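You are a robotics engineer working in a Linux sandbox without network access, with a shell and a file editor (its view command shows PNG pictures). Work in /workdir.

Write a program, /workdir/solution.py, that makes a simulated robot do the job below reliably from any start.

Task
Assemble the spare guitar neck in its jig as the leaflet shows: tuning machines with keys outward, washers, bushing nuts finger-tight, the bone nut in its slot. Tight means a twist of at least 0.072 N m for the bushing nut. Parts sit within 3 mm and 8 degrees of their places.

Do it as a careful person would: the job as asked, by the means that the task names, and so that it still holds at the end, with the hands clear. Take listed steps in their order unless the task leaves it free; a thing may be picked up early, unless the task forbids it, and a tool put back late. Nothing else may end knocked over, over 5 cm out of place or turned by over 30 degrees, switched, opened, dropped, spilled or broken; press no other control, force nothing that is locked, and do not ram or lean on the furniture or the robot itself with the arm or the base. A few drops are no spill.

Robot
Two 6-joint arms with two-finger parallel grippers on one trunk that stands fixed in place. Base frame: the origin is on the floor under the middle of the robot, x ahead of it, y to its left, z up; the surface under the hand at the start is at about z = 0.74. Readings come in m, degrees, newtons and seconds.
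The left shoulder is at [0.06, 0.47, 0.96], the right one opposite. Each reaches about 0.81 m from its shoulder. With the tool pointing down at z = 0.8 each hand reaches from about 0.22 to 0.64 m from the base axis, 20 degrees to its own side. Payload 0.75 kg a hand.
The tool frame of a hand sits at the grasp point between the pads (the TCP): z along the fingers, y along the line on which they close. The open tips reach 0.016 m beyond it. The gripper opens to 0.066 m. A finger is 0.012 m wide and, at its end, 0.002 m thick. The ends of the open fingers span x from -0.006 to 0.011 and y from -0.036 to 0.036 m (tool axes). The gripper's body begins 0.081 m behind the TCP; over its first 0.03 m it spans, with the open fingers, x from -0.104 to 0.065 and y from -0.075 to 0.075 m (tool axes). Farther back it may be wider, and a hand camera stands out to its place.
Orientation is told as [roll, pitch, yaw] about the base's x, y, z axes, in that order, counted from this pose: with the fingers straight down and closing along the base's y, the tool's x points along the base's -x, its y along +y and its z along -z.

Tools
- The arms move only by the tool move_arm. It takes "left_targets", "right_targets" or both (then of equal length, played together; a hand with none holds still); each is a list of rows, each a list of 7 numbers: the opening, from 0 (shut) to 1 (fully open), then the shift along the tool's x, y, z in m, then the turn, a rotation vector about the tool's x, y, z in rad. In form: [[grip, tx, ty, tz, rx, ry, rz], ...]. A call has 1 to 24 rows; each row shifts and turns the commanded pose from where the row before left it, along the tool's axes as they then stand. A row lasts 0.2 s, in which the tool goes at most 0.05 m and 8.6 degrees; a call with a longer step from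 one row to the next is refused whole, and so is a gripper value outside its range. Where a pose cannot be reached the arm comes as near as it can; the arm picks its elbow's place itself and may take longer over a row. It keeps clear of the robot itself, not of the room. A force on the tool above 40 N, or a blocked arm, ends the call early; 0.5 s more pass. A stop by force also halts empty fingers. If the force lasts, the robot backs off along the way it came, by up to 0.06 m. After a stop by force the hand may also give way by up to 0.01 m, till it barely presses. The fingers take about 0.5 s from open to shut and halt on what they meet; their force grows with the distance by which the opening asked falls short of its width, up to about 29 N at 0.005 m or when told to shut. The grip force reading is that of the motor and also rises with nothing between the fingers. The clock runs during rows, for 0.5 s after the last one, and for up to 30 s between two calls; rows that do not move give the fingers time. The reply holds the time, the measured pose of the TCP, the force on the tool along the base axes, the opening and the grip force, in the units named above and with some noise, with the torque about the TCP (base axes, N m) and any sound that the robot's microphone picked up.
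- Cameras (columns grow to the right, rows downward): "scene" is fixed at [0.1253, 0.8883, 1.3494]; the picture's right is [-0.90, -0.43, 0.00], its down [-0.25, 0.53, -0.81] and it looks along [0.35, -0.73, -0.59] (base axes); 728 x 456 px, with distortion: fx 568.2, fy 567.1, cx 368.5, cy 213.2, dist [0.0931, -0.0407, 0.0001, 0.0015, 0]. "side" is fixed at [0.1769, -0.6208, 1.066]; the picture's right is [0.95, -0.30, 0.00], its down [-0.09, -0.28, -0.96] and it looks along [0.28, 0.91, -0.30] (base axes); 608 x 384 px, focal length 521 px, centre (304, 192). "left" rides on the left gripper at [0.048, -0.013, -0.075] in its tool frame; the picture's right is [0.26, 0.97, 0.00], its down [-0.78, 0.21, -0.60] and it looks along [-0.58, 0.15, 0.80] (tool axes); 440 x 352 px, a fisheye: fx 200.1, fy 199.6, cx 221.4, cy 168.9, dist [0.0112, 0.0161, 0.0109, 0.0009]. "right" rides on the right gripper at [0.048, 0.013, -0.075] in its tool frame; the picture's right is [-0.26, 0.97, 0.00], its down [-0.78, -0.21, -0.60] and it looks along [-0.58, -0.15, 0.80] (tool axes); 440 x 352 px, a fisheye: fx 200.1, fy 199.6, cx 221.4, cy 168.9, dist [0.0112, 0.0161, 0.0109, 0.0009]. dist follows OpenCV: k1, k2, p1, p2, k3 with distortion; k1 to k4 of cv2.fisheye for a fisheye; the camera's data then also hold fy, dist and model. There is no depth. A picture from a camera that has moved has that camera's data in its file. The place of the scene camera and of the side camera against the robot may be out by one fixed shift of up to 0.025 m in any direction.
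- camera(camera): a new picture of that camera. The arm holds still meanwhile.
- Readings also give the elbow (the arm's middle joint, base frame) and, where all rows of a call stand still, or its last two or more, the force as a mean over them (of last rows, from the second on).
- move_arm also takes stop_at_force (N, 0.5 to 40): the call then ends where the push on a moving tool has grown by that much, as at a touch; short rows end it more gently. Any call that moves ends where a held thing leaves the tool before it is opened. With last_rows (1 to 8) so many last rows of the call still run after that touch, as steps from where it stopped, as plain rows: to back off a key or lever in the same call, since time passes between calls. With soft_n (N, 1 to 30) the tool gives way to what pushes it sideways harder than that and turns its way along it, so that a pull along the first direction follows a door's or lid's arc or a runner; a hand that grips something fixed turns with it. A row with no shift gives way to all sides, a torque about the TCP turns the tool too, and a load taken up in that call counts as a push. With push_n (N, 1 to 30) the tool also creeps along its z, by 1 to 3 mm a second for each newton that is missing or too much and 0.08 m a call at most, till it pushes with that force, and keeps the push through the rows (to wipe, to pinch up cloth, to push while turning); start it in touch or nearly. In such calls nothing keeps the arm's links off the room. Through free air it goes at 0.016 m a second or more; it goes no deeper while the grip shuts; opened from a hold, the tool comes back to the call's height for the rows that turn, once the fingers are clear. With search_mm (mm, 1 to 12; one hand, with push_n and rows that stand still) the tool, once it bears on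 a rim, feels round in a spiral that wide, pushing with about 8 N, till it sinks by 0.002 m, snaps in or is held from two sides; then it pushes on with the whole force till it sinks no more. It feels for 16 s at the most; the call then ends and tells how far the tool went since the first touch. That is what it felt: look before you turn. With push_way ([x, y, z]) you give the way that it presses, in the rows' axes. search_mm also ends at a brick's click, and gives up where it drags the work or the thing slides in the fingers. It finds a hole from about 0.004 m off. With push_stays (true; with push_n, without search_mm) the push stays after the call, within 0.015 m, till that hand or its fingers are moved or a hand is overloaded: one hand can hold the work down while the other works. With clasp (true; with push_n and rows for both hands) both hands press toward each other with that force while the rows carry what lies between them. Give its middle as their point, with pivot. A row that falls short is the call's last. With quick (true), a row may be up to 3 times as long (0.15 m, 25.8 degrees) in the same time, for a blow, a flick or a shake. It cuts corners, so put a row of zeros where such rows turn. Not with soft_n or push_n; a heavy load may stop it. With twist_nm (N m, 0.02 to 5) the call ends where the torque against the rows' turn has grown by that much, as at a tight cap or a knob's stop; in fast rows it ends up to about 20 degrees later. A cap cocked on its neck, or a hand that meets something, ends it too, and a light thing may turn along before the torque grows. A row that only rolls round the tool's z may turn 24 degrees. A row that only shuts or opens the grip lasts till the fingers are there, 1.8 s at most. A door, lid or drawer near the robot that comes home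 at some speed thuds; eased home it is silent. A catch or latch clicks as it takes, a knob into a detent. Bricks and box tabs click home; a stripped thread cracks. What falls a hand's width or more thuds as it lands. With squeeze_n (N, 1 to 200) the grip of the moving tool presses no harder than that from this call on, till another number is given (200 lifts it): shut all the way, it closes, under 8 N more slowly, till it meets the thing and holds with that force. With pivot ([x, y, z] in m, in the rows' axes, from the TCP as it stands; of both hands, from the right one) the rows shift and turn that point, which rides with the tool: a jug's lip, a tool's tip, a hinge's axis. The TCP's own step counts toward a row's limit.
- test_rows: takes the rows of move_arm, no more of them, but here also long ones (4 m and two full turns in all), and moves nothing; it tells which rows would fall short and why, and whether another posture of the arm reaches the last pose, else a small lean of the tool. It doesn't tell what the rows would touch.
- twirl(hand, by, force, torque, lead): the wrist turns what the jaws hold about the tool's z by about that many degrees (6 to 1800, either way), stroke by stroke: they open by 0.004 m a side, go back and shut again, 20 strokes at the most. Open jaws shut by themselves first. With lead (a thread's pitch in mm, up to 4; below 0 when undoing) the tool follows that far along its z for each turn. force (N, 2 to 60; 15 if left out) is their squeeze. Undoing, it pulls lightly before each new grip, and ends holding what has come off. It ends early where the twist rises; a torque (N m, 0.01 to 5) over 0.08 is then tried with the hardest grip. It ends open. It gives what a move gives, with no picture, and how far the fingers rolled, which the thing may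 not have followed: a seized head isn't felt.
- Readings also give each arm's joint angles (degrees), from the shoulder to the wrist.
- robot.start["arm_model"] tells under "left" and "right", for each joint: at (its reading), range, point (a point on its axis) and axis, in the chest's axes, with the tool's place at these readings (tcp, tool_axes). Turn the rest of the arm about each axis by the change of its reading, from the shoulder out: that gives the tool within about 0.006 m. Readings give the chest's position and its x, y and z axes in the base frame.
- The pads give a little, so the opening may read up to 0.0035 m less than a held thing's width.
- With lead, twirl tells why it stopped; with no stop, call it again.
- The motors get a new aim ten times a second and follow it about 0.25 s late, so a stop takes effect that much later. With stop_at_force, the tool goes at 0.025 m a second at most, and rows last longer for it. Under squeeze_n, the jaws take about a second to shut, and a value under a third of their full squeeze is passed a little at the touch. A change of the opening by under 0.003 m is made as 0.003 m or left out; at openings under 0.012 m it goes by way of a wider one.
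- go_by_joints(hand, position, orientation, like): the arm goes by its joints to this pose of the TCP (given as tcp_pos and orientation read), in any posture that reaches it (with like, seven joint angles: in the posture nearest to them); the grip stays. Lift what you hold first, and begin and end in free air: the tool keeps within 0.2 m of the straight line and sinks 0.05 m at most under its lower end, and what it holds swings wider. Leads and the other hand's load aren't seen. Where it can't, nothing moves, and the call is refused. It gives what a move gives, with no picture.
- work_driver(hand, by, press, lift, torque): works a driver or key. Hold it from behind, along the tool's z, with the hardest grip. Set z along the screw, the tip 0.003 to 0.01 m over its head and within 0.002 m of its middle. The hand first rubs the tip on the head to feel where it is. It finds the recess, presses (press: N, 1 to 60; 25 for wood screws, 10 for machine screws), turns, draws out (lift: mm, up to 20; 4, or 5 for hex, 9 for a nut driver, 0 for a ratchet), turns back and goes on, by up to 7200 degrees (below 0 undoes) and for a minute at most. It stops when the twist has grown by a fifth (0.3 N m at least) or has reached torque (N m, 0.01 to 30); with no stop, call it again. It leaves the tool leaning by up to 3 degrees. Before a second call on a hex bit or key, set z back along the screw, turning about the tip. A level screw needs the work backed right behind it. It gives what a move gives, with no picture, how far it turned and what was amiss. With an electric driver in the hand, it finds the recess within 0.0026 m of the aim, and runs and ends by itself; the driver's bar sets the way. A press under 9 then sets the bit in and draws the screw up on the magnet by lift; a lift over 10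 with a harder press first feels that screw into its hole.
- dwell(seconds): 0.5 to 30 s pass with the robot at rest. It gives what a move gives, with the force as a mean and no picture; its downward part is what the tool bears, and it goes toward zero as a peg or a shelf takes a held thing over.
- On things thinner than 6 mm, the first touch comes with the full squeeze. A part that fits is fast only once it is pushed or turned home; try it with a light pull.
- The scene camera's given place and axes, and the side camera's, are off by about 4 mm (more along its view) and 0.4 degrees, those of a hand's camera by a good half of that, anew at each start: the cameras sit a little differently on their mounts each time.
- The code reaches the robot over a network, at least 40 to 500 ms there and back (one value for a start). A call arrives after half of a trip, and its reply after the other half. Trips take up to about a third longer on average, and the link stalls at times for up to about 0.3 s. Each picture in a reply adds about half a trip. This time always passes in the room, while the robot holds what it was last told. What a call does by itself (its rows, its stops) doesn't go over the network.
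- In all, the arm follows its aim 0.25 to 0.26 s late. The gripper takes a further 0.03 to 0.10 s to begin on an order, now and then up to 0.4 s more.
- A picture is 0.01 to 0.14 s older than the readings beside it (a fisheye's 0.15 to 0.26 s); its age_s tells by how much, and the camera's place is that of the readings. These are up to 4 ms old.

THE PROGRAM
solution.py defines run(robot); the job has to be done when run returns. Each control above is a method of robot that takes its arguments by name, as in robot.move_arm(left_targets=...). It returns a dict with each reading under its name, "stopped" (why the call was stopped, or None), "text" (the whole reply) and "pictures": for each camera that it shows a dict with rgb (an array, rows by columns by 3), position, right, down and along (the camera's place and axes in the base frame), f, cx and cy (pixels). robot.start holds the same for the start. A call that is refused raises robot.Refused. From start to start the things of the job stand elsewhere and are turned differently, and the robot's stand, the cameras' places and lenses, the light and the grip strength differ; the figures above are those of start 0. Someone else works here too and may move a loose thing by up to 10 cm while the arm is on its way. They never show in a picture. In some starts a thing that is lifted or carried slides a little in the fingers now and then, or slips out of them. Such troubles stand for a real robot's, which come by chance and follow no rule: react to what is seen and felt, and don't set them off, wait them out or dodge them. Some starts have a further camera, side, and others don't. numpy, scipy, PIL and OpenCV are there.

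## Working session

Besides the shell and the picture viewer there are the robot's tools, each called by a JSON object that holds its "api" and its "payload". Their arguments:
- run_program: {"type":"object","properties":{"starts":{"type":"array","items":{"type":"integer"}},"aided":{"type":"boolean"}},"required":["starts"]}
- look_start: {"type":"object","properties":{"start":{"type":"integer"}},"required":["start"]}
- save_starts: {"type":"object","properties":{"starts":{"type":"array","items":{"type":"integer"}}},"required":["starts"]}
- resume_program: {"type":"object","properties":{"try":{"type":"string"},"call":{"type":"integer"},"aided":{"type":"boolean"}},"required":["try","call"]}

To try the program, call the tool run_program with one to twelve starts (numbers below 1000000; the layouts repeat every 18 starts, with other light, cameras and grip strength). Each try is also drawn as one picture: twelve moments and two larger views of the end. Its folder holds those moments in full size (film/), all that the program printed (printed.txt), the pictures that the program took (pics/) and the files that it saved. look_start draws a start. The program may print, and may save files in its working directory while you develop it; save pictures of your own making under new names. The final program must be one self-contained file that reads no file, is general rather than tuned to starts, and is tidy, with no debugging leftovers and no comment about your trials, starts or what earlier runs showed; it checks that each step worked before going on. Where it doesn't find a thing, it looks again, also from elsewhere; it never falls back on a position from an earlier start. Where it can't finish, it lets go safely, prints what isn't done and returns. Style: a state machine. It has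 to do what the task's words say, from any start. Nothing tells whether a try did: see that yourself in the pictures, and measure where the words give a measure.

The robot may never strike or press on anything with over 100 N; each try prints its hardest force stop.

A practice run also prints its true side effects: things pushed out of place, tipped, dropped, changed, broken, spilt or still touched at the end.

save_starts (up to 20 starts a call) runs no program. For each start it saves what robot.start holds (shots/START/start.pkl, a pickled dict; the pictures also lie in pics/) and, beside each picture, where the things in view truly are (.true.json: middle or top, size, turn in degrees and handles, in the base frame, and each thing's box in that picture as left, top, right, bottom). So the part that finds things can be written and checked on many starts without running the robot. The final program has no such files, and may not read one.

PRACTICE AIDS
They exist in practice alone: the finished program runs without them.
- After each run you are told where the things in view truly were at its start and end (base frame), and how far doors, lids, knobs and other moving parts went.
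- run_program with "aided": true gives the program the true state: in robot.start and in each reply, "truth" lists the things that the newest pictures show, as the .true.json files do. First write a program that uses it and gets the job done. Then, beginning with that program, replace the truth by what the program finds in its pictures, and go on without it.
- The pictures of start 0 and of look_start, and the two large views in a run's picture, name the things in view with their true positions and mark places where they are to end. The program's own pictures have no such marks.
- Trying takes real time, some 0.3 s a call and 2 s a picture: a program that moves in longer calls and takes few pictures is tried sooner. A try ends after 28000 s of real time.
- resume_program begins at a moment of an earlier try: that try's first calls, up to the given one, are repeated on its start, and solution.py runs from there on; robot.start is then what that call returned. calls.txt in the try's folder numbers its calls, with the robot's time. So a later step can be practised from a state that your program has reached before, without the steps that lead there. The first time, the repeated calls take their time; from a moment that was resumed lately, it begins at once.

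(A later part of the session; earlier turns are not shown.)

```bash
cd /workdir && wc -l src/* exp/* dev/* && cat src/a_geometry.py
```

```text
   200 src/a_geometry.py
   247 src/b_kit.py
   290 src/c_hand.py
   276 src/d_arm.py
   171 src/e_parts.py
   132 src/f_shop.py
   123 src/g_skills.py
   102 src/h_neck.py
   130 src/i_fasten.py
    17 exp/common.py
    37 exp/e1.py
    14 exp/e1b.py
    19 exp/e2.py
    68 exp/hooks.py
    23 exp/l1.py
    46 exp/m1.py
    28 exp/m2.py
    12 exp/m3.py
    39 exp/n1.py
    26 exp/n2.py
    14 exp/n3.py
    26 exp/n4.py
     7 exp/n5.py
    12 exp/nk.py
    15 exp/t1.py
    29 exp/u1.py
    17 exp/u2.py
    33 exp/u3.py
    22 exp/u4.py
    23 exp/u5.py
    36 exp/u6.py
    14 exp/u7.py
    15 exp/v1.py
    46 exp/w1.py
    11 exp/w2.py
    31 exp/w3.py
    14 exp/wk.py
    41 dev/ba.py
    33 dev/base0.py
    72 dev/base1.py
    46 dev/cam0.py
     4 dev/ed.py
    38 dev/kfit.py
    34 dev/kin0.py
    40 dev/logs.py
    15 dev/mont.py
    17 dev/plot.py
  1674 dev/sol.py
   147 dev/trk0.py
  4526 total
"""Assemble the spare guitar neck in its jig.

Lengths are in millimetres and poses are 4 x 4 matrices. The world frame is the jig's: its origin lies on the
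table under the middle of the pocket plate, y points to the heel's cradle and z up.
"""
import functools
import itertools

import cv2
import numpy as np
from scipy.optimize import linear_sum_assignment
from scipy.spatial.transform import Rotation

X, Y, Z = np.eye(3)


class Trouble(Exception):
    """A step did not work out; it may be tried again."""


class Stopped(Trouble):
    """The robot ended a move early."""


# ---------------------------------------------------------------- poses

def shift(x=0.0, y=0.0, z=0.0):
    pose = np.eye(4)
    pose[:3, 3] = x, y, z
    return pose


def turn(axis, degrees):
    pose = np.eye(4)
    pose[:3, :3] = cv2.Rodrigues(np.radians(degrees) * np.asarray(axis, float))[0]
    return pose


def inverse(pose):
    result = np.eye(4)
    result[:3, :3] = pose[:3, :3].T
    result[:3, 3] = -pose[:3, 3] @ pose[:3, :3]
    return result


def carry(pose, points):
    return np.asarray(points, float) @ pose[:3, :3].T + pose[:3, 3]


def nudge(pose, step):
    """Shift a pose and turn it about its own origin; the six numbers are along the outer axes."""
    result = pose.copy()
    result[:3, :3] = cv2.Rodrigues(np.asarray(step[3:], float))[0] @ pose[:3, :3]
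    result[:3, 3] += step[:3]
    return result


def step_between(start, end):
    """The step with which nudge takes start to end."""
    return np.r_[end[:3, 3] - start[:3, 3], Rotation.from_matrix(end[:3, :3] @ start[:3, :3].T).as_rotvec()]


def heading(pose):
    return np.degrees(np.arctan2(pose[1, 0], pose[0, 0]))


def tilt_of(pose):
    return np.degrees(np.arccos(np.clip(pose[2, 2], -1, 1)))


def wrap(degrees, period=360.0):
    return (degrees + period / 2) % period - period / 2


def upright(x, y, z, yaw=0.0):
    return shift(x, y, z) @ turn(Z, yaw)


def pointing(yaw, lean):
    """A tool that points down and, by lean degrees, toward yaw. The fingers close across that way."""
    return turn(Z, yaw) @ turn(Y, 180 - lean)


def norm(vectors):
    return np.linalg.norm(vectors, axis=-1)


# ---------------------------------------------------------------- pictures

def sample(image, pixels, interpolation):
    flat = np.asarray(pixels, np.float32).reshape(-1, 2)
    padded = np.resize(flat, (-(-len(flat) // 512), 512, 2))
    values = cv2.remap(image, padded, None, interpolation, borderMode=cv2.BORDER_REPLICATE)
    return values.reshape(-1, 3)[:len(flat)].reshape(np.shape(pixels)[:-1] + (3,))


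class Picture:
    """One picture with its lens and the pose of its camera."""

    def __init__(self, data):
        self.image = np.asarray(data['rgb'], np.float32)
        self.focal = np.array([data['f'], data.get('fy', data['f'])])
        self.centre = np.array([data['cx'], data['cy']]) - 0.5
        self.fisheye = data.get('model') == 'fisheye'
        self.distortion = data.get('dist', [0.0] * 5)
        self.pose = shift(*1000 * np.array(data['position']))
        self.pose[:3, :3] = Rotation.from_matrix(np.array([data['right'], data['down'], data['along']]).T).as_matrix()
        rows, columns = np.indices(self.image.shape[:2])
        self.clear = np.hypot(columns - self.centre[0], rows - self.centre[1]) < (
            1.11 * self.focal[0] if self.fisheye else np.inf)
        self.gain = self._gain()

    @property
    def eye(self):
        return self.pose[:3, 3]

    def _gain(self):
        """Logarithm of the exposure and colour cast, read off the pale table."""
        pixels = self.image[::3, ::3].reshape(-1, 3)
        logs = np.log(pixels + 8)
        warmth, light = logs[:, 0] - logs[:, 2], logs.mean(1)
        pale = (light > np.percentile(light, 60)) & (warmth > -0.1) & (warmth < 0.42) & (pixels.max(1) < 250)
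        if pale.sum() < 100:
            return np.zeros(3)
        pale &= (warmth >= np.percentile(warmth[pale], 30)) & (light >= np.percentile(light[pale], 30))
        return np.median(logs[pale], 0) - COLOURS['table']

    def _bend(self, angle):
        k, square = self.distortion, angle * angle
        return 1 + square * (k[0] + square * (k[1] + square * (k[2] + square * k[3])))

    def project(self, points, pose=None):
        pose = self.pose if pose is None else pose
        local = (np.asarray(points, float) - pose[:3, 3]) @ pose[:3, :3]
        if self.fisheye:
            radius = norm(local[..., :2]) + 1e-9
            angle = np.arctan2(radius, local[..., 2])
            return local[..., :2] * (angle * self._bend(angle) / radius)[..., None] * self.focal + self.centre
        flat = np.clip(local[..., :2] / np.maximum(local[..., 2:], 1e-6), -1, 1)
        square = (flat * flat).sum(-1, keepdims=True)
        return flat * (1 + square * (self.distortion[0] + square * self.distortion[1])) * self.focal + self.centre

    def rays(self, pixels):
        """Directions of sight through pixels of a hand's camera."""
        flat = (np.asarray(pixels, float) - self.centre) / self.focal
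        radius = norm(flat) + 1e-9
        angle = radius
        for _ in range(5):
            angle = radius / self._bend(np.minimum(angle, 1.5))
        local = np.concatenate([flat * (np.sin(angle) / radius)[..., None], np.cos(angle)[..., None]], -1)
        return local @ self.pose[:3, :3].T

    def on_level(self, pixels, height):
        rays = self.rays(pixels)
        return self.eye + rays * ((height - self.eye[2]) / rays[..., 2:])

    def read(self, pixels):
        """Colours at pixels, in an array of their shape."""
        return np.maximum(sample(self.image, pixels, cv2.INTER_CUBIC), 0)

    def _tensor(self):
        logs = cv2.GaussianBlur(np.log(self.image + 30), (0, 0), 0.6)
        logs = cv2.resize(logs, None, fx=2, fy=2, interpolation=cv2.INTER_CUBIC)
        right, down = (cv2.Sobel(logs, -1, *order, scale=0.25) for order in ((1, 0), (0, 1)))
        return np.stack([(right * right).mean(2), (right * down).mean(2), (down * down).mean(2)], -1)

    def edges(self, pixels):
        """Products of the slopes of brightness at pixels: right by right, right by down and down by down."""
        return sample(self._tensor, 2 * pixels + 0.5, cv2.INTER_LINEAR)

    def balance(self, colours):
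        """Logarithms of colours, freed from exposure and cast."""
        return np.log(colours + 8) - self.gain

    def shows(self, pixels, border=3):
        height, width = self.clear.shape
        columns, rows = np.rint(pixels[..., 0]).astype(int), np.rint(pixels[..., 1]).astype(int)
        inside = (columns >= border) & (columns < width - border) & (rows >= border) & (rows < height - border)
        return inside & self.clear[np.clip(rows, 0, height - 1), np.clip(columns, 0, width - 1)]

    def gradient(self, points, normals, pose=None):
        """How far the image of each point goes along its normal for a step of one mm along x, y and z."""
        pixels = self.project(points, pose)
        return np.stack([((self.project(points + 0.01 * axis, pose) - pixels) * normals).sum(-1) * 100
                         for axis in (X, Y, Z)], -1)


def colour_distance(logs, expected):
    """Squared distance of balanced colours, which forgives shade more than hue."""
    difference = logs - expected
    shade = difference.mean(-1)
    return ((difference - shade[..., None]) ** 2).sum(-1) / 0.16 ** 2 + (shade / 0.55) ** 2


def summit(values, index):
    """Where, between the samples, the peak near index lies in each row of values."""
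    rows = np.arange(len(index))
    before, peak, after = values[rows, index - 1], values[rows, index], values[rows, index + 1]
    return index + np.clip(0.5 * (before - after) / np.minimum(before - 2 * peak + after, -1e-6), -1, 1)
```

```bash
cd /workdir && cat src/b_kit.py src/c_hand.py
```

```text
# ---------------------------------------------------------------- the kit's shapes

COLOURS = {name: np.log(np.array(rgb) + 8.0) for name, rgb in dict(
    table=(215, 205, 180), jig=(135, 90, 60), board=(180, 120, 65), plate=(58, 84, 138), maple=(238, 192, 118),
    rosewood=(78, 52, 46), felt=(36, 92, 52), hole=(60, 52, 48), plank=(125, 85, 45)).items()}

POSTS = [(x, y) for x in (23.0, -23.0) for y in (40.0, 0.0, -40.0)]
PLATE_TOP, POCKET_FLOOR, POCKET_HALF = 22.0, 19.4, 10.3
BOARD_TOP, PEG_SHOULDER = 7.7, 16.0
REST_TOP = 22.0
HEAD_THICKNESS = 12.8
NECK_SEATED = shift(z=31.0)
SLOT, SLOT_FLOOR, LIP_TOP, FRETBOARD_TOP = (95.0, 100.3), 18.0, 21.2, 23.5


def rectangle(x0, x1, y0, y1):
    return np.array([[x0, y0], [x1, y0], [x1, y1], [x0, y1]], float)


def circle(radius, count=12):
    angles = np.arange(count) * 2 * np.pi / count
    return radius * np.c_[np.cos(angles), np.sin(angles)]


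class Prism:
    """An upright convex prism; a pit is one that is cut into the top of its host."""

    def __init__(self, outline, bottom, top, material=None, edges='', host=None):
        self.outline, self.bottom, self.top = np.asarray(outline, float), bottom, top
        self.material, self.host = material, host
        sides = np.roll(self.outline, -1, 0) - self.outline
        walls = np.c_[sides[:, 1], -sides[:, 0], np.zeros(len(sides))] / norm(sides)[:, None]
        self.normals = np.r_[[Z, -Z], walls]
        self.levels = np.r_[top, -bottom, (walls[:, :2] * self.outline).sum(1)]
        self.upper, self.lower = (np.c_[self.outline, np.full(len(sides), level)] for level in (top, bottom))
        pairs = {'t': (self.upper, np.roll(self.upper, -1, 0)), 'b': (self.lower, np.roll(self.lower, -1, 0)),
                 'v': (self.lower, self.upper)}
        self.edges = [edge for kind in edges for edge in zip(*pairs[kind])]

    def crossing(self, eye, rays):
        """Distance and face at which each ray enters, and the same where it leaves."""
        slope = rays @ self.normals.T
        distance = (self.levels - self.normals @ eye) / np.where(np.abs(slope) < 1e-12, 1e-12, slope)
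        entries, exits = np.where(slope < 0, distance, -np.inf), np.where(slope >= 0, distance, np.inf)
        return entries.max(1), entries.argmax(1), exits.min(1), exits.argmin(1)


class Body:
    """A rigid thing made of prisms, with points strewn along the edges by which it is tracked.

    Its details count only as obstacles.
    """

    def __init__(self, prisms, details=()):
        self.prisms, self.pose = prisms, np.eye(4)
        self.solids = [prism for prism in prisms if prism.host is None] + list(details)
        points, ways = [np.zeros((0, 3))], [np.zeros((0, 3))]
        for start, end in (edge for prism in prisms for edge in prism.edges):
            count = int(np.ceil(norm(end - start)))
            points.append(start + (end - start) * (np.arange(count)[:, None] + 0.5) / count)
            ways.append(np.tile((end - start) / count, (count, 1)))
        self.points, self.ways = np.concatenate(points), np.concatenate(ways)


def make_jig():
    plate = Prism(rectangle(-40, 40, -62, 62), 10, PLATE_TOP, 'plate', 'tbv')
    pocket = rectangle(-POCKET_HALF, POCKET_HALF, -POCKET_HALF, POCKET_HALF)
    return Body([Prism(rectangle(-42, 42, -79.8, 582.2), 0, 10, 'jig', 'tbv'), plate,
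                 Prism(rectangle(-40, 40, 511, 560.5), 10, 29.4, 'felt', 'tbv'),
                 Prism(rectangle(-40, -32.7, 511, 560.5), 29.4, 42.6, 'jig', 'tbv'),
                 Prism(rectangle(32.7, 40, 511, 560.5), 29.4, 42.6, 'jig', 'tbv')]
                + [Prism(pocket + post, POCKET_FLOOR, PLATE_TOP, 'plate', 'tb', plate) for post in POSTS])


def make_board():
    """The parts board with its brass pins, its stepped pegs and the bone nut's pedestal."""
    rows = np.arange(-75, 106, 36)
    return Body([Prism(rectangle(-40, 40, -145, 145), 0, BOARD_TOP, 'board', 'tbv')],
                [Prism(circle(radius, 8) + (x, y), BOARD_TOP, top) for y in rows
                 for x, radius, top in ((-20, 2.3, 16), (20, 5.5, PEG_SHOULDER), (20, 3.3, 21))]
                + [Prism(rectangle(-9, 9, -118, -108), BOARD_TOP, 15)])


def make_neck():
    """The neck's origin lies under the headstock, in the middle of its six holes."""
    half = [(25.5, -83.4), (38.2, -66.2), (38.8, -15), (37.3, 57.8), (21.8, 89.8)]
    head = Prism([(0, -90.2)] + half + [(-x, y) for x, y in half[::-1]], 0, HEAD_THICKNESS, 'maple', 'tb')
    fretboard = [(21, SLOT[1]), (27.7, 570.7), (-27.7, 570.7), (-21, SLOT[1])]
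    shaft = [(21, 89.8)] + fretboard[1:3] + [(-21, 89.8)]
    return Body([head, Prism(fretboard, SLOT_FLOOR, FRETBOARD_TOP, 'rosewood', 't'), Prism(shaft, 6, SLOT_FLOOR, 'maple'),
                 Prism(rectangle(-21, 21, 91.5, SLOT[0]), SLOT_FLOOR, LIP_TOP, 'rosewood')])


def make_rest():
    return Body([Prism(rectangle(-33, 33, 60, 87), 0, REST_TOP, 'felt'),
                 Prism(rectangle(-33, 33, 510, 540), 0, REST_TOP, 'felt'),
                 Prism(rectangle(-21, 21, 85, 515), 0, 6, 'plank')])


def clearance(points, room, bodies):
    """How much more room than they need the points have from the bodies, up to 10 mm."""
    least = 10.0
    for body in bodies:
        local = carry(inverse(body.pose), points)
        low, high = local.min(0) - 16, local.max(0) + 16
        for prism in body.solids:
            if (prism.upper.max(0) > low).all() and (prism.lower.min(0) < high).all():
                least = min(least, ((local @ prism.normals.T - prism.levels).max(1) - room).min())
    return least


def trace(bodies, eye, rays):
    """Number of the face that each ray meets (0 for the table), its colour and its distance."""
    distance = np.where(rays[:, 2] < -1e-3, eye[2] / np.maximum(-rays[:, 2], 1e-3), np.inf)
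    face, colour = np.zeros(len(rays), int), np.tile(COLOURS['table'], (len(rays), 1))
    numbers = {}
    for body in bodies:
        local_eye, local_rays = carry(inverse(body.pose), eye), rays @ body.pose[:3, :3]
        for prism in body.prisms:
            numbers[prism] = number = 32 * (len(numbers) + 1)
            if prism.host is None:
                near, entry, far, _ = prism.crossing(local_eye, local_rays)
                met = (near < far) & (near > 0) & (near < distance)
                distance[met], face[met] = near[met], number + entry[met]
                colour[met] = COLOURS[prism.material] - 0.45 * (entry[met, None] > 0)
            else:
                over = np.flatnonzero(face == numbers[prism.host])
                near, entry, far, way_out = prism.crossing(local_eye, local_rays[over])
                met = (near < far) & (entry == 0)
                face[over[met]] = number + way_out[met] * (prism.material != 'hole')
                colour[over[met]] = COLOURS[prism.material] - 0.2 - 0.6 * (way_out[met, None] > 1)
    return face, colour, distance


def visible_edges(picture, bodies, spacing=5.0, room=3.0):
    """Points on the bodies' edges that the picture should show well, with the colours on either side."""
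    points = np.concatenate([carry(body.pose, body.points) for body in bodies])
    ways = np.concatenate([body.ways @ body.pose[:3, :3].T for body in bodies])
    owner = np.concatenate([np.full(len(body.points), index) for index, body in enumerate(bodies)])
    pixels = picture.project(points)
    along = picture.project(points + ways) - pixels
    length = norm(along) + 1e-9
    chosen = np.diff(np.floor(np.cumsum(np.minimum(length, spacing)) / spacing), prepend=-1) > 0
    chosen &= picture.shows(pixels, 5)
    points, owner, pixels = points[chosen], owner[chosen], pixels[chosen]
    normals = along[chosen, ::-1] / length[chosen, None] * [-1, 1]
    across = np.array([-room, -room / 2, -0.15, 0.15, room / 2, room])
    rays = picture.rays(pixels[:, None] + across[:, None] * normals[:, None]).reshape(-1, 3)
    face, colour, distance = trace(bodies, picture.eye, rays)
    face, colour, distance = face.reshape(-1, 6), colour.reshape(-1, 6, 3), distance.reshape(-1, 6)
    good = (face[:, :3] == face[:, 2:3]).all(1) & (face[:, 3:] == face[:, 3:4]).all(1) & (face[:, 2] != face[:, 3])
    good &= np.abs(colour[:, 1] - colour[:, 4]).max(1) > 0.1
    good &= np.abs(distance[:, 2:4].min(1) - norm(points - picture.eye)) < 5
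    return points[good], owner[good], pixels[good], normals[good], colour[good, 1], colour[good, 4]


def match_edges(picture, pixels, normals, before, after, reach):
    """How far along its normal each edge is found, and how much that is to be trusted."""
    across = np.arange(-reach - 3, reach + 3.01, 0.5)
    line = pixels[:, None] + across[:, None] * normals[:, None]
    sideways = 1.5 * (normals[:, ::-1] * [1, -1])[:, None]
    profile = (picture.read(line - sideways) + picture.read(line) + picture.read(line + sideways)) / 3
    logs = picture.balance(profile)

    def mean(values, offsets):
        return sum(values[:, 6 + offset:len(across) - 6 + offset] for offset in offsets) / len(offsets)

    first, second = mean(logs, (-5, -4, -3)), mean(logs, (3, 4, 5))
    likeness = np.exp(-0.25 * (colour_distance(first, before[:, None]) + colour_distance(second, after[:, None])))
    change = (after - before)[:, None]
    likeness *= np.clip(((second - first) * change).sum(2) / (change ** 2).sum(2) / 0.6, 0, 1)
    way = np.exp(after) - np.exp(before)
    slope = ((mean(profile, (1, 2)) - mean(profile, (-2, -1))) * (way / norm(way)[:, None])[:, None]).sum(2)
    inner, places = slope[:, 1:-1], across[7:-7]
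    peaks = (inner > slope[:, :-2]) & (inner >= slope[:, 2:]) & (inner > 4)
    score = peaks * likeness[:, 1:-1] * np.sqrt(np.maximum(inner, 0)) * np.exp(-0.5 * (places / (0.8 * reach)) ** 2)
    best, rows = score.argmax(1) + 1, np.arange(len(pixels))
    trust = np.minimum(1, 2 * likeness[rows, best]) * np.clip(slope[rows, best] / 25, 0.1, 1)
    trust *= (score.max(1) > 0) & (likeness[rows, best] > 0.12)
    return across[6] + 0.5 * summit(slope, best), trust


def align(picture, bodies, covariance):
    """Move the camera and the bodies, whose steps have this covariance, till their edges lie on the picture's.

    Returns the steps, the information that the picture gave on them and the share of each body's edges that fit.
    """
    starts = [picture.pose] + [body.pose for body in bodies]
    prior = np.linalg.inv(covariance + 1e-12 * np.eye(len(covariance)))
    steps, reach, rounds = np.zeros(len(prior)), None, 0
    while rounds < 2:
        points, owner, pixels, normals, before, after = visible_edges(picture, bodies)
        if len(points) < 12:
            return steps, 0 * prior, [(0, 0)] * len(bodies)
        slope = picture.gradient(points, normals)
        jacobian = np.hstack([-slope, -np.cross(points - picture.eye, slope)]
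                             + [np.c_[slope, np.cross(points - body.pose[:3, 3], slope)] * (owner == index)[:, None]
                                for index, body in enumerate(bodies)])
        spread = np.percentile(np.sqrt(((jacobian @ covariance) * jacobian).sum(1)), 90)
        reach = np.clip(round(3 * spread), 3, 30) if reach is None else max(round(0.6 * reach), 3)
        rounds += reach == 3
        found, trust = match_edges(picture, pixels, normals, before, after, reach)
        change = np.zeros(len(prior))
        for scale in np.geomspace(reach, max(0.5, reach / 6), 8):
            weights = trust / (1 + ((found - jacobian @ change) / scale) ** 2) ** 2 / scale ** 2
            information = jacobian.T @ (jacobian * weights[:, None])
            change = np.linalg.solve(information + prior, jacobian.T @ (weights * found) - prior @ steps)
        steps = steps + change
        for index, thing in enumerate([picture] + bodies):
            thing.pose = nudge(starts[index], steps[6 * index:6 * index + 6])
    fits = (trust > 0) & (np.abs(found - jacobian @ change) < 0.8)
    return steps, information, [(fits[owner == index].sum(), (owner == index).sum()) for index in range(len(bodies))]


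def search_body(picture, body, yaws, area, cell=4.0):
    """Slide and turn the colours of the body's top faces over the picture: score and pose of the best place."""
    grid = np.stack(np.meshgrid(np.arange(area[0], area[1], cell), np.arange(area[2], area[3], cell), [0.0],
                                indexing='ij'), -1)[:, :, 0]
    solids = sorted((prism for prism in body.prisms if prism.host is None and prism.edges), key=lambda p: p.top)
    layers = []
    for height, material in [(-body.pose[2, 3], 'table')] + [(prism.top, prism.material) for prism in solids]:
        pixels = picture.project(grid + (body.pose[2, 3] + height) * Z)
        likeness = np.exp(-0.25 * colour_distance(picture.balance(picture.read(pixels)), COLOURS[material]))
        layers.append(np.where(picture.shows(pixels), likeness, 0.3).astype(np.float32))
    corners = np.concatenate([prism.upper for prism in solids])
    middle = (corners.min(0) + corners.max(0)) / 2 * [1, 1, 0]
    best = (-1.0, None)
    for yaw in yaws:
        pose = turn(Z, yaw) @ shift(*-middle)
        half = np.ceil(np.abs(carry(pose, corners)[:, :2]).max(0) / cell).astype(int) + 4
        labels = np.zeros(2 * half + 1, np.uint8)
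        for index, prism in enumerate(solids):
            outline = np.rint(16 * (carry(pose, prism.upper)[:, :2] / cell + half)[:, ::-1]).astype(np.int32)
            cv2.fillConvexPoly(labels, outline, index + 1, shift=4)
        masks = [(labels == 0) & (cv2.dilate(labels, np.ones((7, 7))) > 0)]
        masks += [labels == index + 1 for index in range(len(solids))]
        shares = np.sqrt([mask.sum() for mask in masks])
        score = 1.0
        for layer, mask, share in zip(layers, masks, shares):
            mean = cv2.filter2D(layer, -1, mask.astype(np.float32) / max(share ** 2, 1), borderType=cv2.BORDER_CONSTANT)
            score = score * (mean + 0.02) ** (share / shares.sum())
        if score.max() > best[0]:
            place = grid[np.unravel_index(score.argmax(), score.shape)]
            best = (float(score.max()), shift(place[0], place[1], body.pose[2, 3]) @ pose)
    return best


# ---------------------------------------------------------------- the arms' and hands' build

SIDES = {'left': -1, 'right': 1}
UPPER_ARM, FOREARM, HAND_LENGTH = np.array([60.0, 0.0, 300.0]), 300.0, 199.5
JOINT_RANGE = np.radians([(-170, 170), (-100, 68), (20, 155), (-80, 80), (17, 118), (-164, 164)])
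FULL_OPENING = 66.0
TIP_Z, TIP_X = 15.8, (-1.5, 8.3)
TIP = np.array([np.mean(TIP_X), 0.0, TIP_Z])
HAND_CORNERS = np.array([(-104, 0, -81), (65, 0, -81), (0, -75, -81), (0, 75, -81), (0, 0, 0)], float)
DOWN = pointing(0, 0)


def shoulder(side):
    return np.array([60.0, -470.0 * SIDES[side], 960.0])


def links(side, joints):
    """Poses of the six links in the base frame, each with its origin on its joint's axis."""
    angles = np.degrees(joints)
    frames = [shift(*shoulder(side)) @ turn(Z, angles[0])]
    for offset, axis, angle in zip((0 * Z, UPPER_ARM, FOREARM * Z, 0 * Z, 0 * Z), (Y, Y, Z, Y, Z), angles[1:]):
        frames.append(frames[-1] @ shift(*offset) @ turn(axis, angle))
    return frames


def forward(side, joints):
    return links(side, joints)[-1] @ shift(z=HAND_LENGTH)


def backward(side, pose):
    """Joint angles for a tool pose in the base frame, with the arm stretched out where it is too far."""
    wrist = pose[:3, 3] - HAND_LENGTH * pose[:3, 2] - shoulder(side)
    upper, crook = norm(UPPER_ARM), np.arctan2(UPPER_ARM[0], UPPER_ARM[2])
    bend = np.arccos(np.clip((wrist @ wrist - upper ** 2 - FOREARM ** 2) / (2 * upper * FOREARM), -1, 1))
    swing = np.arctan2(wrist[1], wrist[0])
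    lift = np.arctan2(norm(wrist[:2]), wrist[2]) - np.arctan2(FOREARM * np.sin(bend), upper + FOREARM * np.cos(bend))
    rest = (turn(Z, np.degrees(swing)) @ turn(Y, np.degrees(lift + bend)))[:3, :3].T @ pose[:3, :3]
    return np.array([swing, lift - crook, bend + crook, np.arctan2(rest[1, 2], rest[0, 2]),
                     np.arccos(np.clip(rest[2, 2], -1, 1)), np.arctan2(rest[2, 1], -rest[2, 0])])


def weight_torques(side, joints, load):
    """What the arm's own weight and a load in kg put on each joint, in N m."""
    frames = links(side, joints)
    masses = [(1, 0.8, 0.65 * UPPER_ARM), (2, 0.75, 0.55 * FOREARM * Z), (5, 0.9, np.array([-10.0, 0, 80])),
              (5, load, HAND_LENGTH * Z)]
    torques = np.zeros(6)
    for link, mass, centre in masses:
        place = carry(frames[link], centre)
        for joint in range(1, link + 1):
            lever, axis = place - frames[joint][:3, 3], frames[joint][:3, 2 if joint in (3, 5) else 1]
            torques[joint] += 9.81e-3 * mass * (lever[0] * axis[1] - lever[1] * axis[0])
    return torques


def finger_point(sign, opening, depth, front, outer):
    """A point on one of a finger's four long edges, depth behind its tip, in tool axes."""
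    depth = np.asarray(depth, float)
    x = TIP_X[1] + 0.197 * depth if front else TIP_X[0] - 0.36 * depth
    y = opening / 2 + (2 + 0.44 * depth if outer else 0.1 * depth)
    return np.stack([x, sign * y, TIP_Z - depth], -1)


def finger_outline(opening):
    """Points along the fingers' outline as the hand's own camera sees it, and directions that keep the finger on the right."""
    points, ways = [], []
    share = np.linspace(0.12, 0.88, 12)[:, None]
    for sign in (-1, 1):
        for start, end in ((finger_point(sign, opening, 0, True, False), finger_point(sign, opening, 0, False, False)),
                           finger_point(sign, opening, (0, 45), False, False),
                           finger_point(sign, opening, (22, 0), True, True)):
            points.append(start + (end - start) * share)
            ways.append(np.tile(sign * (start - end) / norm(end - start), (len(share), 1)))
    return np.concatenate(points), np.concatenate(ways)


def hide_fingers(picture, tool, opening):
    """Mark the part of a hand's picture that its own fingers cover."""
    covered = np.zeros(picture.clear.shape, np.uint8)
    for sign in (-1, 1):
        wedge = np.concatenate([finger_point(sign, opening, np.linspace(0, 100, 12), front, outer)
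                                for front in (True, False) for outer in (True, False)])
        knuckle = [(x, sign * (opening / 2 + y), z) for x, z in ((20, -32), (24, -40), (24, -90)) for y in (4, 18, 30)]
        for points in (wedge[wedge[:, 2] > -35], wedge[wedge[:, 2] < -25], knuckle):
            pixels = np.rint(picture.project(carry(tool, points))).astype(np.int32)
            cv2.fillConvexPoly(covered, cv2.convexHull(pixels), 1)
    picture.clear &= cv2.dilate(covered, np.ones((5, 5))) == 0


@functools.lru_cache(64)
def hand_points(side, opening):
    """Points on the outside of the hand, in tool axes, and the room that each needs."""
    depths = np.r_[0:16:2, 16:100:5]
    points = [finger_point(sign, opening, depths, front, outer) * share
              + finger_point(sign, opening, depths, not front, outer) * (1 - share)
              for sign in (-1, 1) for outer in (True, False) for front, share in ((True, 1), (True, 0.5), (False, 1))]
    lens = 13 * SIDES[side]
    for x, y, z in (((20, 30), (-opening / 2 - 32, opening / 2 + 32), (-60, -30)), ((-25, 25), (-75, 75), (-125, -81)),
                    ((-104, -55), (-24, 24), (-125, -81)), ((33, 65), (lens - 17, lens + 17), (-105, -70))):
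        ticks = [np.linspace(low, high, int((high - low) / 9) + 2) for low, high in (x, y, z)]
        box = np.stack(np.meshgrid(*ticks), -1).reshape(-1, 3)
        points.append(box[((box == box.min(0)) | (box == box.max(0))).any(1)])
    points = np.concatenate(points)
    return points, np.clip((TIP_Z - points[:, 2]) / 12, 0, 6)


# ---------------------------------------------------------------- where the hands truly are

class Calibration:
    """Kalman filter for the errors of both arms and for the poses of the things that are tracked.

    Each arm has offsets and sag at its joints, a shifted base, a shifted camera and a small local error, which
    fades as the arm goes away from where it last took a picture.
    """

    OFFSET, SAG, BASE, MOUNT, LOCAL = (slice(6 * index, 6 * index + 6) for index in range(5))
    SPREAD = np.r_[np.radians([0.4, 0.7, 0.7, 1.2, 2.5, 3.5]), np.radians([1e-3, 0.05, 0.1, 0.5, 0.5, 0.5]),
                   6, 3, 3, np.radians([0.3, 0.3, 0.3]), 2.5, 2.5, 2.5, np.radians([0.25, 0.25, 0.25]),
                   0.35, 0.35, 0.35, np.radians([0.09, 0.09, 0.09])]

    def __init__(self, start, bodies):
        self.bodies, self.base = bodies, shift(z=-740)
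        self.errors = {side: np.zeros(30) for side in SIDES}
        self.rows = {'left': slice(0, 30), 'right': slice(30, 60)}
        self.last_look = {side: np.zeros(6) for side in SIDES}
        self.loads = {side: 0.0 for side in SIDES}
        self.mounts = {side: inverse(read_pose(start, side)) @ Picture(start['pictures'][side]).pose for side in SIDES}
        self.covariance = np.diag(np.r_[self.SPREAD, self.SPREAD, np.zeros(6 * len(bodies))] ** 2)

    def set_origin(self, origin):
        """Make a roughly known pose the origin of the world."""
        self.base = inverse(origin) @ self.base
        for axis, spread in ((0, 30), (1, 30), (2, 5), (5, np.radians(5))):
            common = np.zeros(len(self.covariance))
            for side in SIDES:
                step = spread * np.eye(6)[axis]
                common[self.rows[side]][self.BASE] = step + np.r_[np.cross(step[3:], self._root(side)[:3, 3]), 0, 0, 0]
            self.covariance += np.outer(common, common)

    def loosen(self, body, spread):
        """Forget what was learnt of a body's pose; it is now known to this spread in mm and degrees."""
        rows = 60 + 6 * self.bodies.index(body) + np.arange(6)
        self.covariance[rows], self.covariance[:, rows] = 0, 0
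        self.covariance[rows, rows] = np.r_[spread[:3], np.radians(spread[3:])] ** 2

    def shoulder(self, side):
        return self._root(side)[:3, 3] + self.errors[side][self.BASE][:3]

    def _root(self, side):
        return self.base @ shift(*shoulder(side))

    def _stand(self, side, errors):
        return nudge(self._root(side), errors[self.BASE]) @ shift(*-shoulder(side))

    def to_base(self, side):
        return inverse(self._stand(side, self.errors[side]))

    def torques(self, side, joints):
        return weight_torques(side, joints, self.loads[side])

    def _fading(self, side, joints):
        return np.exp(-norm(joints - self.last_look[side]) / 0.6)

    def tool(self, side, joints, errors=None, torques=None):
        """True pose of the tool when the joints read thus."""
        errors = self.errors[side] if errors is None else errors
        torques = self.torques(side, joints) if torques is None else torques
        true_joints = joints + errors[self.OFFSET] + errors[self.SAG] * torques
        return nudge(self._stand(side, errors) @ forward(side, true_joints),
                     errors[self.LOCAL] * self._fading(side, joints))

    def joints(self, side, pose, exact=True):
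        """What the joints read when the tool truly has this pose."""
        errors, to_base = self.errors[side], self.to_base(side)
        joints = backward(side, to_base @ pose) - errors[self.OFFSET]
        if exact:
            sag = errors[self.SAG] * self.torques(side, joints)
            local = errors[self.LOCAL] * self._fading(side, joints - sag)
            joints = backward(side, to_base @ nudge(pose, -local)) - errors[self.OFFSET] - sag
        return joints

    def mount(self, side, errors=None):
        return nudge(self.mounts[side], (self.errors[side] if errors is None else errors)[self.MOUNT])

    def camera(self, side, joints, errors=None, torques=None):
        return self.tool(side, joints, errors, torques) @ self.mount(side, errors)

    def _camera_jacobian(self, side, joints):
        torques = self.torques(side, joints)
        now = self.camera(side, joints, None, torques)
        jacobian = np.zeros((6, len(self.covariance)))
        for index, step in enumerate(np.diag(1e-3 * self.SPREAD)):
            moved = self.camera(side, joints, self.errors[side] + step, torques)
            jacobian[:, self.rows[side].start + index] = step_between(now, moved) / step[index]
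        return jacobian

    def _correct(self, change):
        for side in SIDES:
            self.errors[side] = self.errors[side] + change[self.rows[side]]

    def _sharpen(self, jacobian, information):
        across = self.covariance @ jacobian.T
        gain = np.linalg.solve(np.eye(len(jacobian)) + information @ jacobian @ across, information)
        self.covariance = self.covariance - across @ gain @ across.T
        self.covariance = (self.covariance + self.covariance.T) / 2

    def _arrive(self, side, joints, strain):
        """Let the local error fade on the way to a new picture; strain widens it for a loaded arm."""
        rows = np.arange(len(self.covariance))[self.rows[side]][self.LOCAL]
        fading = 0.0 if strain > 1 else 0.97 * self._fading(side, joints)
        self.errors[side][self.LOCAL] *= fading
        self.covariance[rows] *= fading
        self.covariance[:, rows] *= fading
        self.covariance[rows, rows] += (1 - fading ** 2) * (strain * self.SPREAD[self.LOCAL]) ** 2
        self.last_look[side] = joints

    def absorb_points(self, side, joints, picture, points, pixels, spread):
        """Learn from points of the world that are seen at these pixels."""
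        self._arrive(side, joints, 1)
        camera = self._camera_jacobian(side, joints)
        picture.pose = self.camera(side, joints)
        slopes = np.concatenate([picture.gradient(points, axis) for axis in np.eye(2)])
        levers = np.tile(points - picture.eye, (2, 1))
        jacobian = -np.c_[slopes, np.cross(levers, slopes)] @ camera
        self._sharpen(jacobian, np.eye(len(jacobian)) / spread ** 2)
        self._correct(self.covariance @ jacobian.T @ (pixels - picture.project(points)).T.ravel() / spread ** 2)
        picture.pose = self.camera(side, joints)

    def absorb_edges(self, side, joints, picture, bodies, strain=1.0):
        """Learn from the edges of these bodies in a hand's picture. Returns how many fit and were due, by body."""
        self._arrive(side, joints, strain)
        identity = np.eye(len(self.covariance))
        jacobian = np.concatenate([self._camera_jacobian(side, joints)]
                                  + [identity[60 + 6 * self.bodies.index(body):][:6] for body in bodies])
        covariance = jacobian @ self.covariance @ jacobian.T + 1e-12 * np.eye(len(jacobian))
        picture.pose, starts = self.camera(side, joints), [body.pose for body in bodies]
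        steps, information, fits = align(picture, bodies, covariance)
        fitting, due = np.sum(fits, 0)
        if fitting < max(25, 0.35 * due):
            for body, start in zip(bodies, starts):
                body.pose = start
            picture.pose = self.camera(side, joints)
            return {}
        gain = self.covariance @ jacobian.T @ np.linalg.inv(covariance)
        self._correct(gain @ steps)
        for _ in range(2):
            self._correct(gain[:, :6] @ step_between(self.camera(side, joints), picture.pose))
        self._sharpen(jacobian, information / 4)
        return dict(zip(bodies, fits))

    def absorb_fingers(self, side, views):
        """Learn how the camera sits against the fingers from pictures of them: (picture, opening) pairs."""
        mount, prior = self.mount(side), np.diag(self.SPREAD[self.MOUNT] ** -2.0)
        steps = np.zeros(6)
        for reach in (12, 8, 5, 3, 2, 2):
            pose, rows, found = nudge(mount, steps), [], []
            for picture, opening in views:
                points, ways = finger_outline(opening)
                pixels = picture.project(points, pose)
                along = picture.project(points + 0.1 * ways, pose) - pixels
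                normals = along[:, ::-1] * [-1, 1] / norm(along)[:, None]
                across = np.arange(-reach - 1, reach + 1.01, 0.25)
                light = picture.read(pixels[:, None] + across[:, None] * normals[:, None]).mean(2)
                slope = (light[:, :-6] - light[:, 6:]) * (light[:, 6:] < 110)
                best = slope[:, 1:-1].argmax(1) + 1
                sharp = slope.max(1) > 30
                gradient = picture.gradient(points, normals, pose)
                rows.append(-np.c_[gradient, np.cross(points - pose[:3, 3], gradient)][sharp])
                found.append((across[3] + 0.25 * summit(slope, best))[sharp])
            rows, found, change = np.concatenate(rows), np.concatenate(found), np.zeros(6)
            for scale in np.geomspace(reach, reach / 5, 6):
                weights = 1 / (1 + ((found - rows @ change) / scale) ** 2) ** 2 / scale ** 2
                information = rows.T @ (rows * weights[:, None])
                change = np.linalg.solve(information + prior, rows.T @ (weights * found) - prior @ steps)
            steps = steps + change
        if (np.abs(found - rows @ change) < 0.5).sum() < 25 * len(views):
            return False
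        jacobian = np.eye(len(self.covariance))[self.rows[side]][self.MOUNT]
        across = self.covariance @ jacobian.T
        self._correct(across @ np.linalg.solve(jacobian @ across, steps))
        self._sharpen(jacobian, information / (2 * len(views)))
        return True


def read_pose(reply, side):
    pose = shift(*1000 * np.array(reply[side + '_tcp_pos']))
    pose[:3, :3] = Rotation.from_euler('xyz', reply[side + '_orientation'], degrees=True).as_matrix() @ DOWN[:3, :3]
    return pose
```

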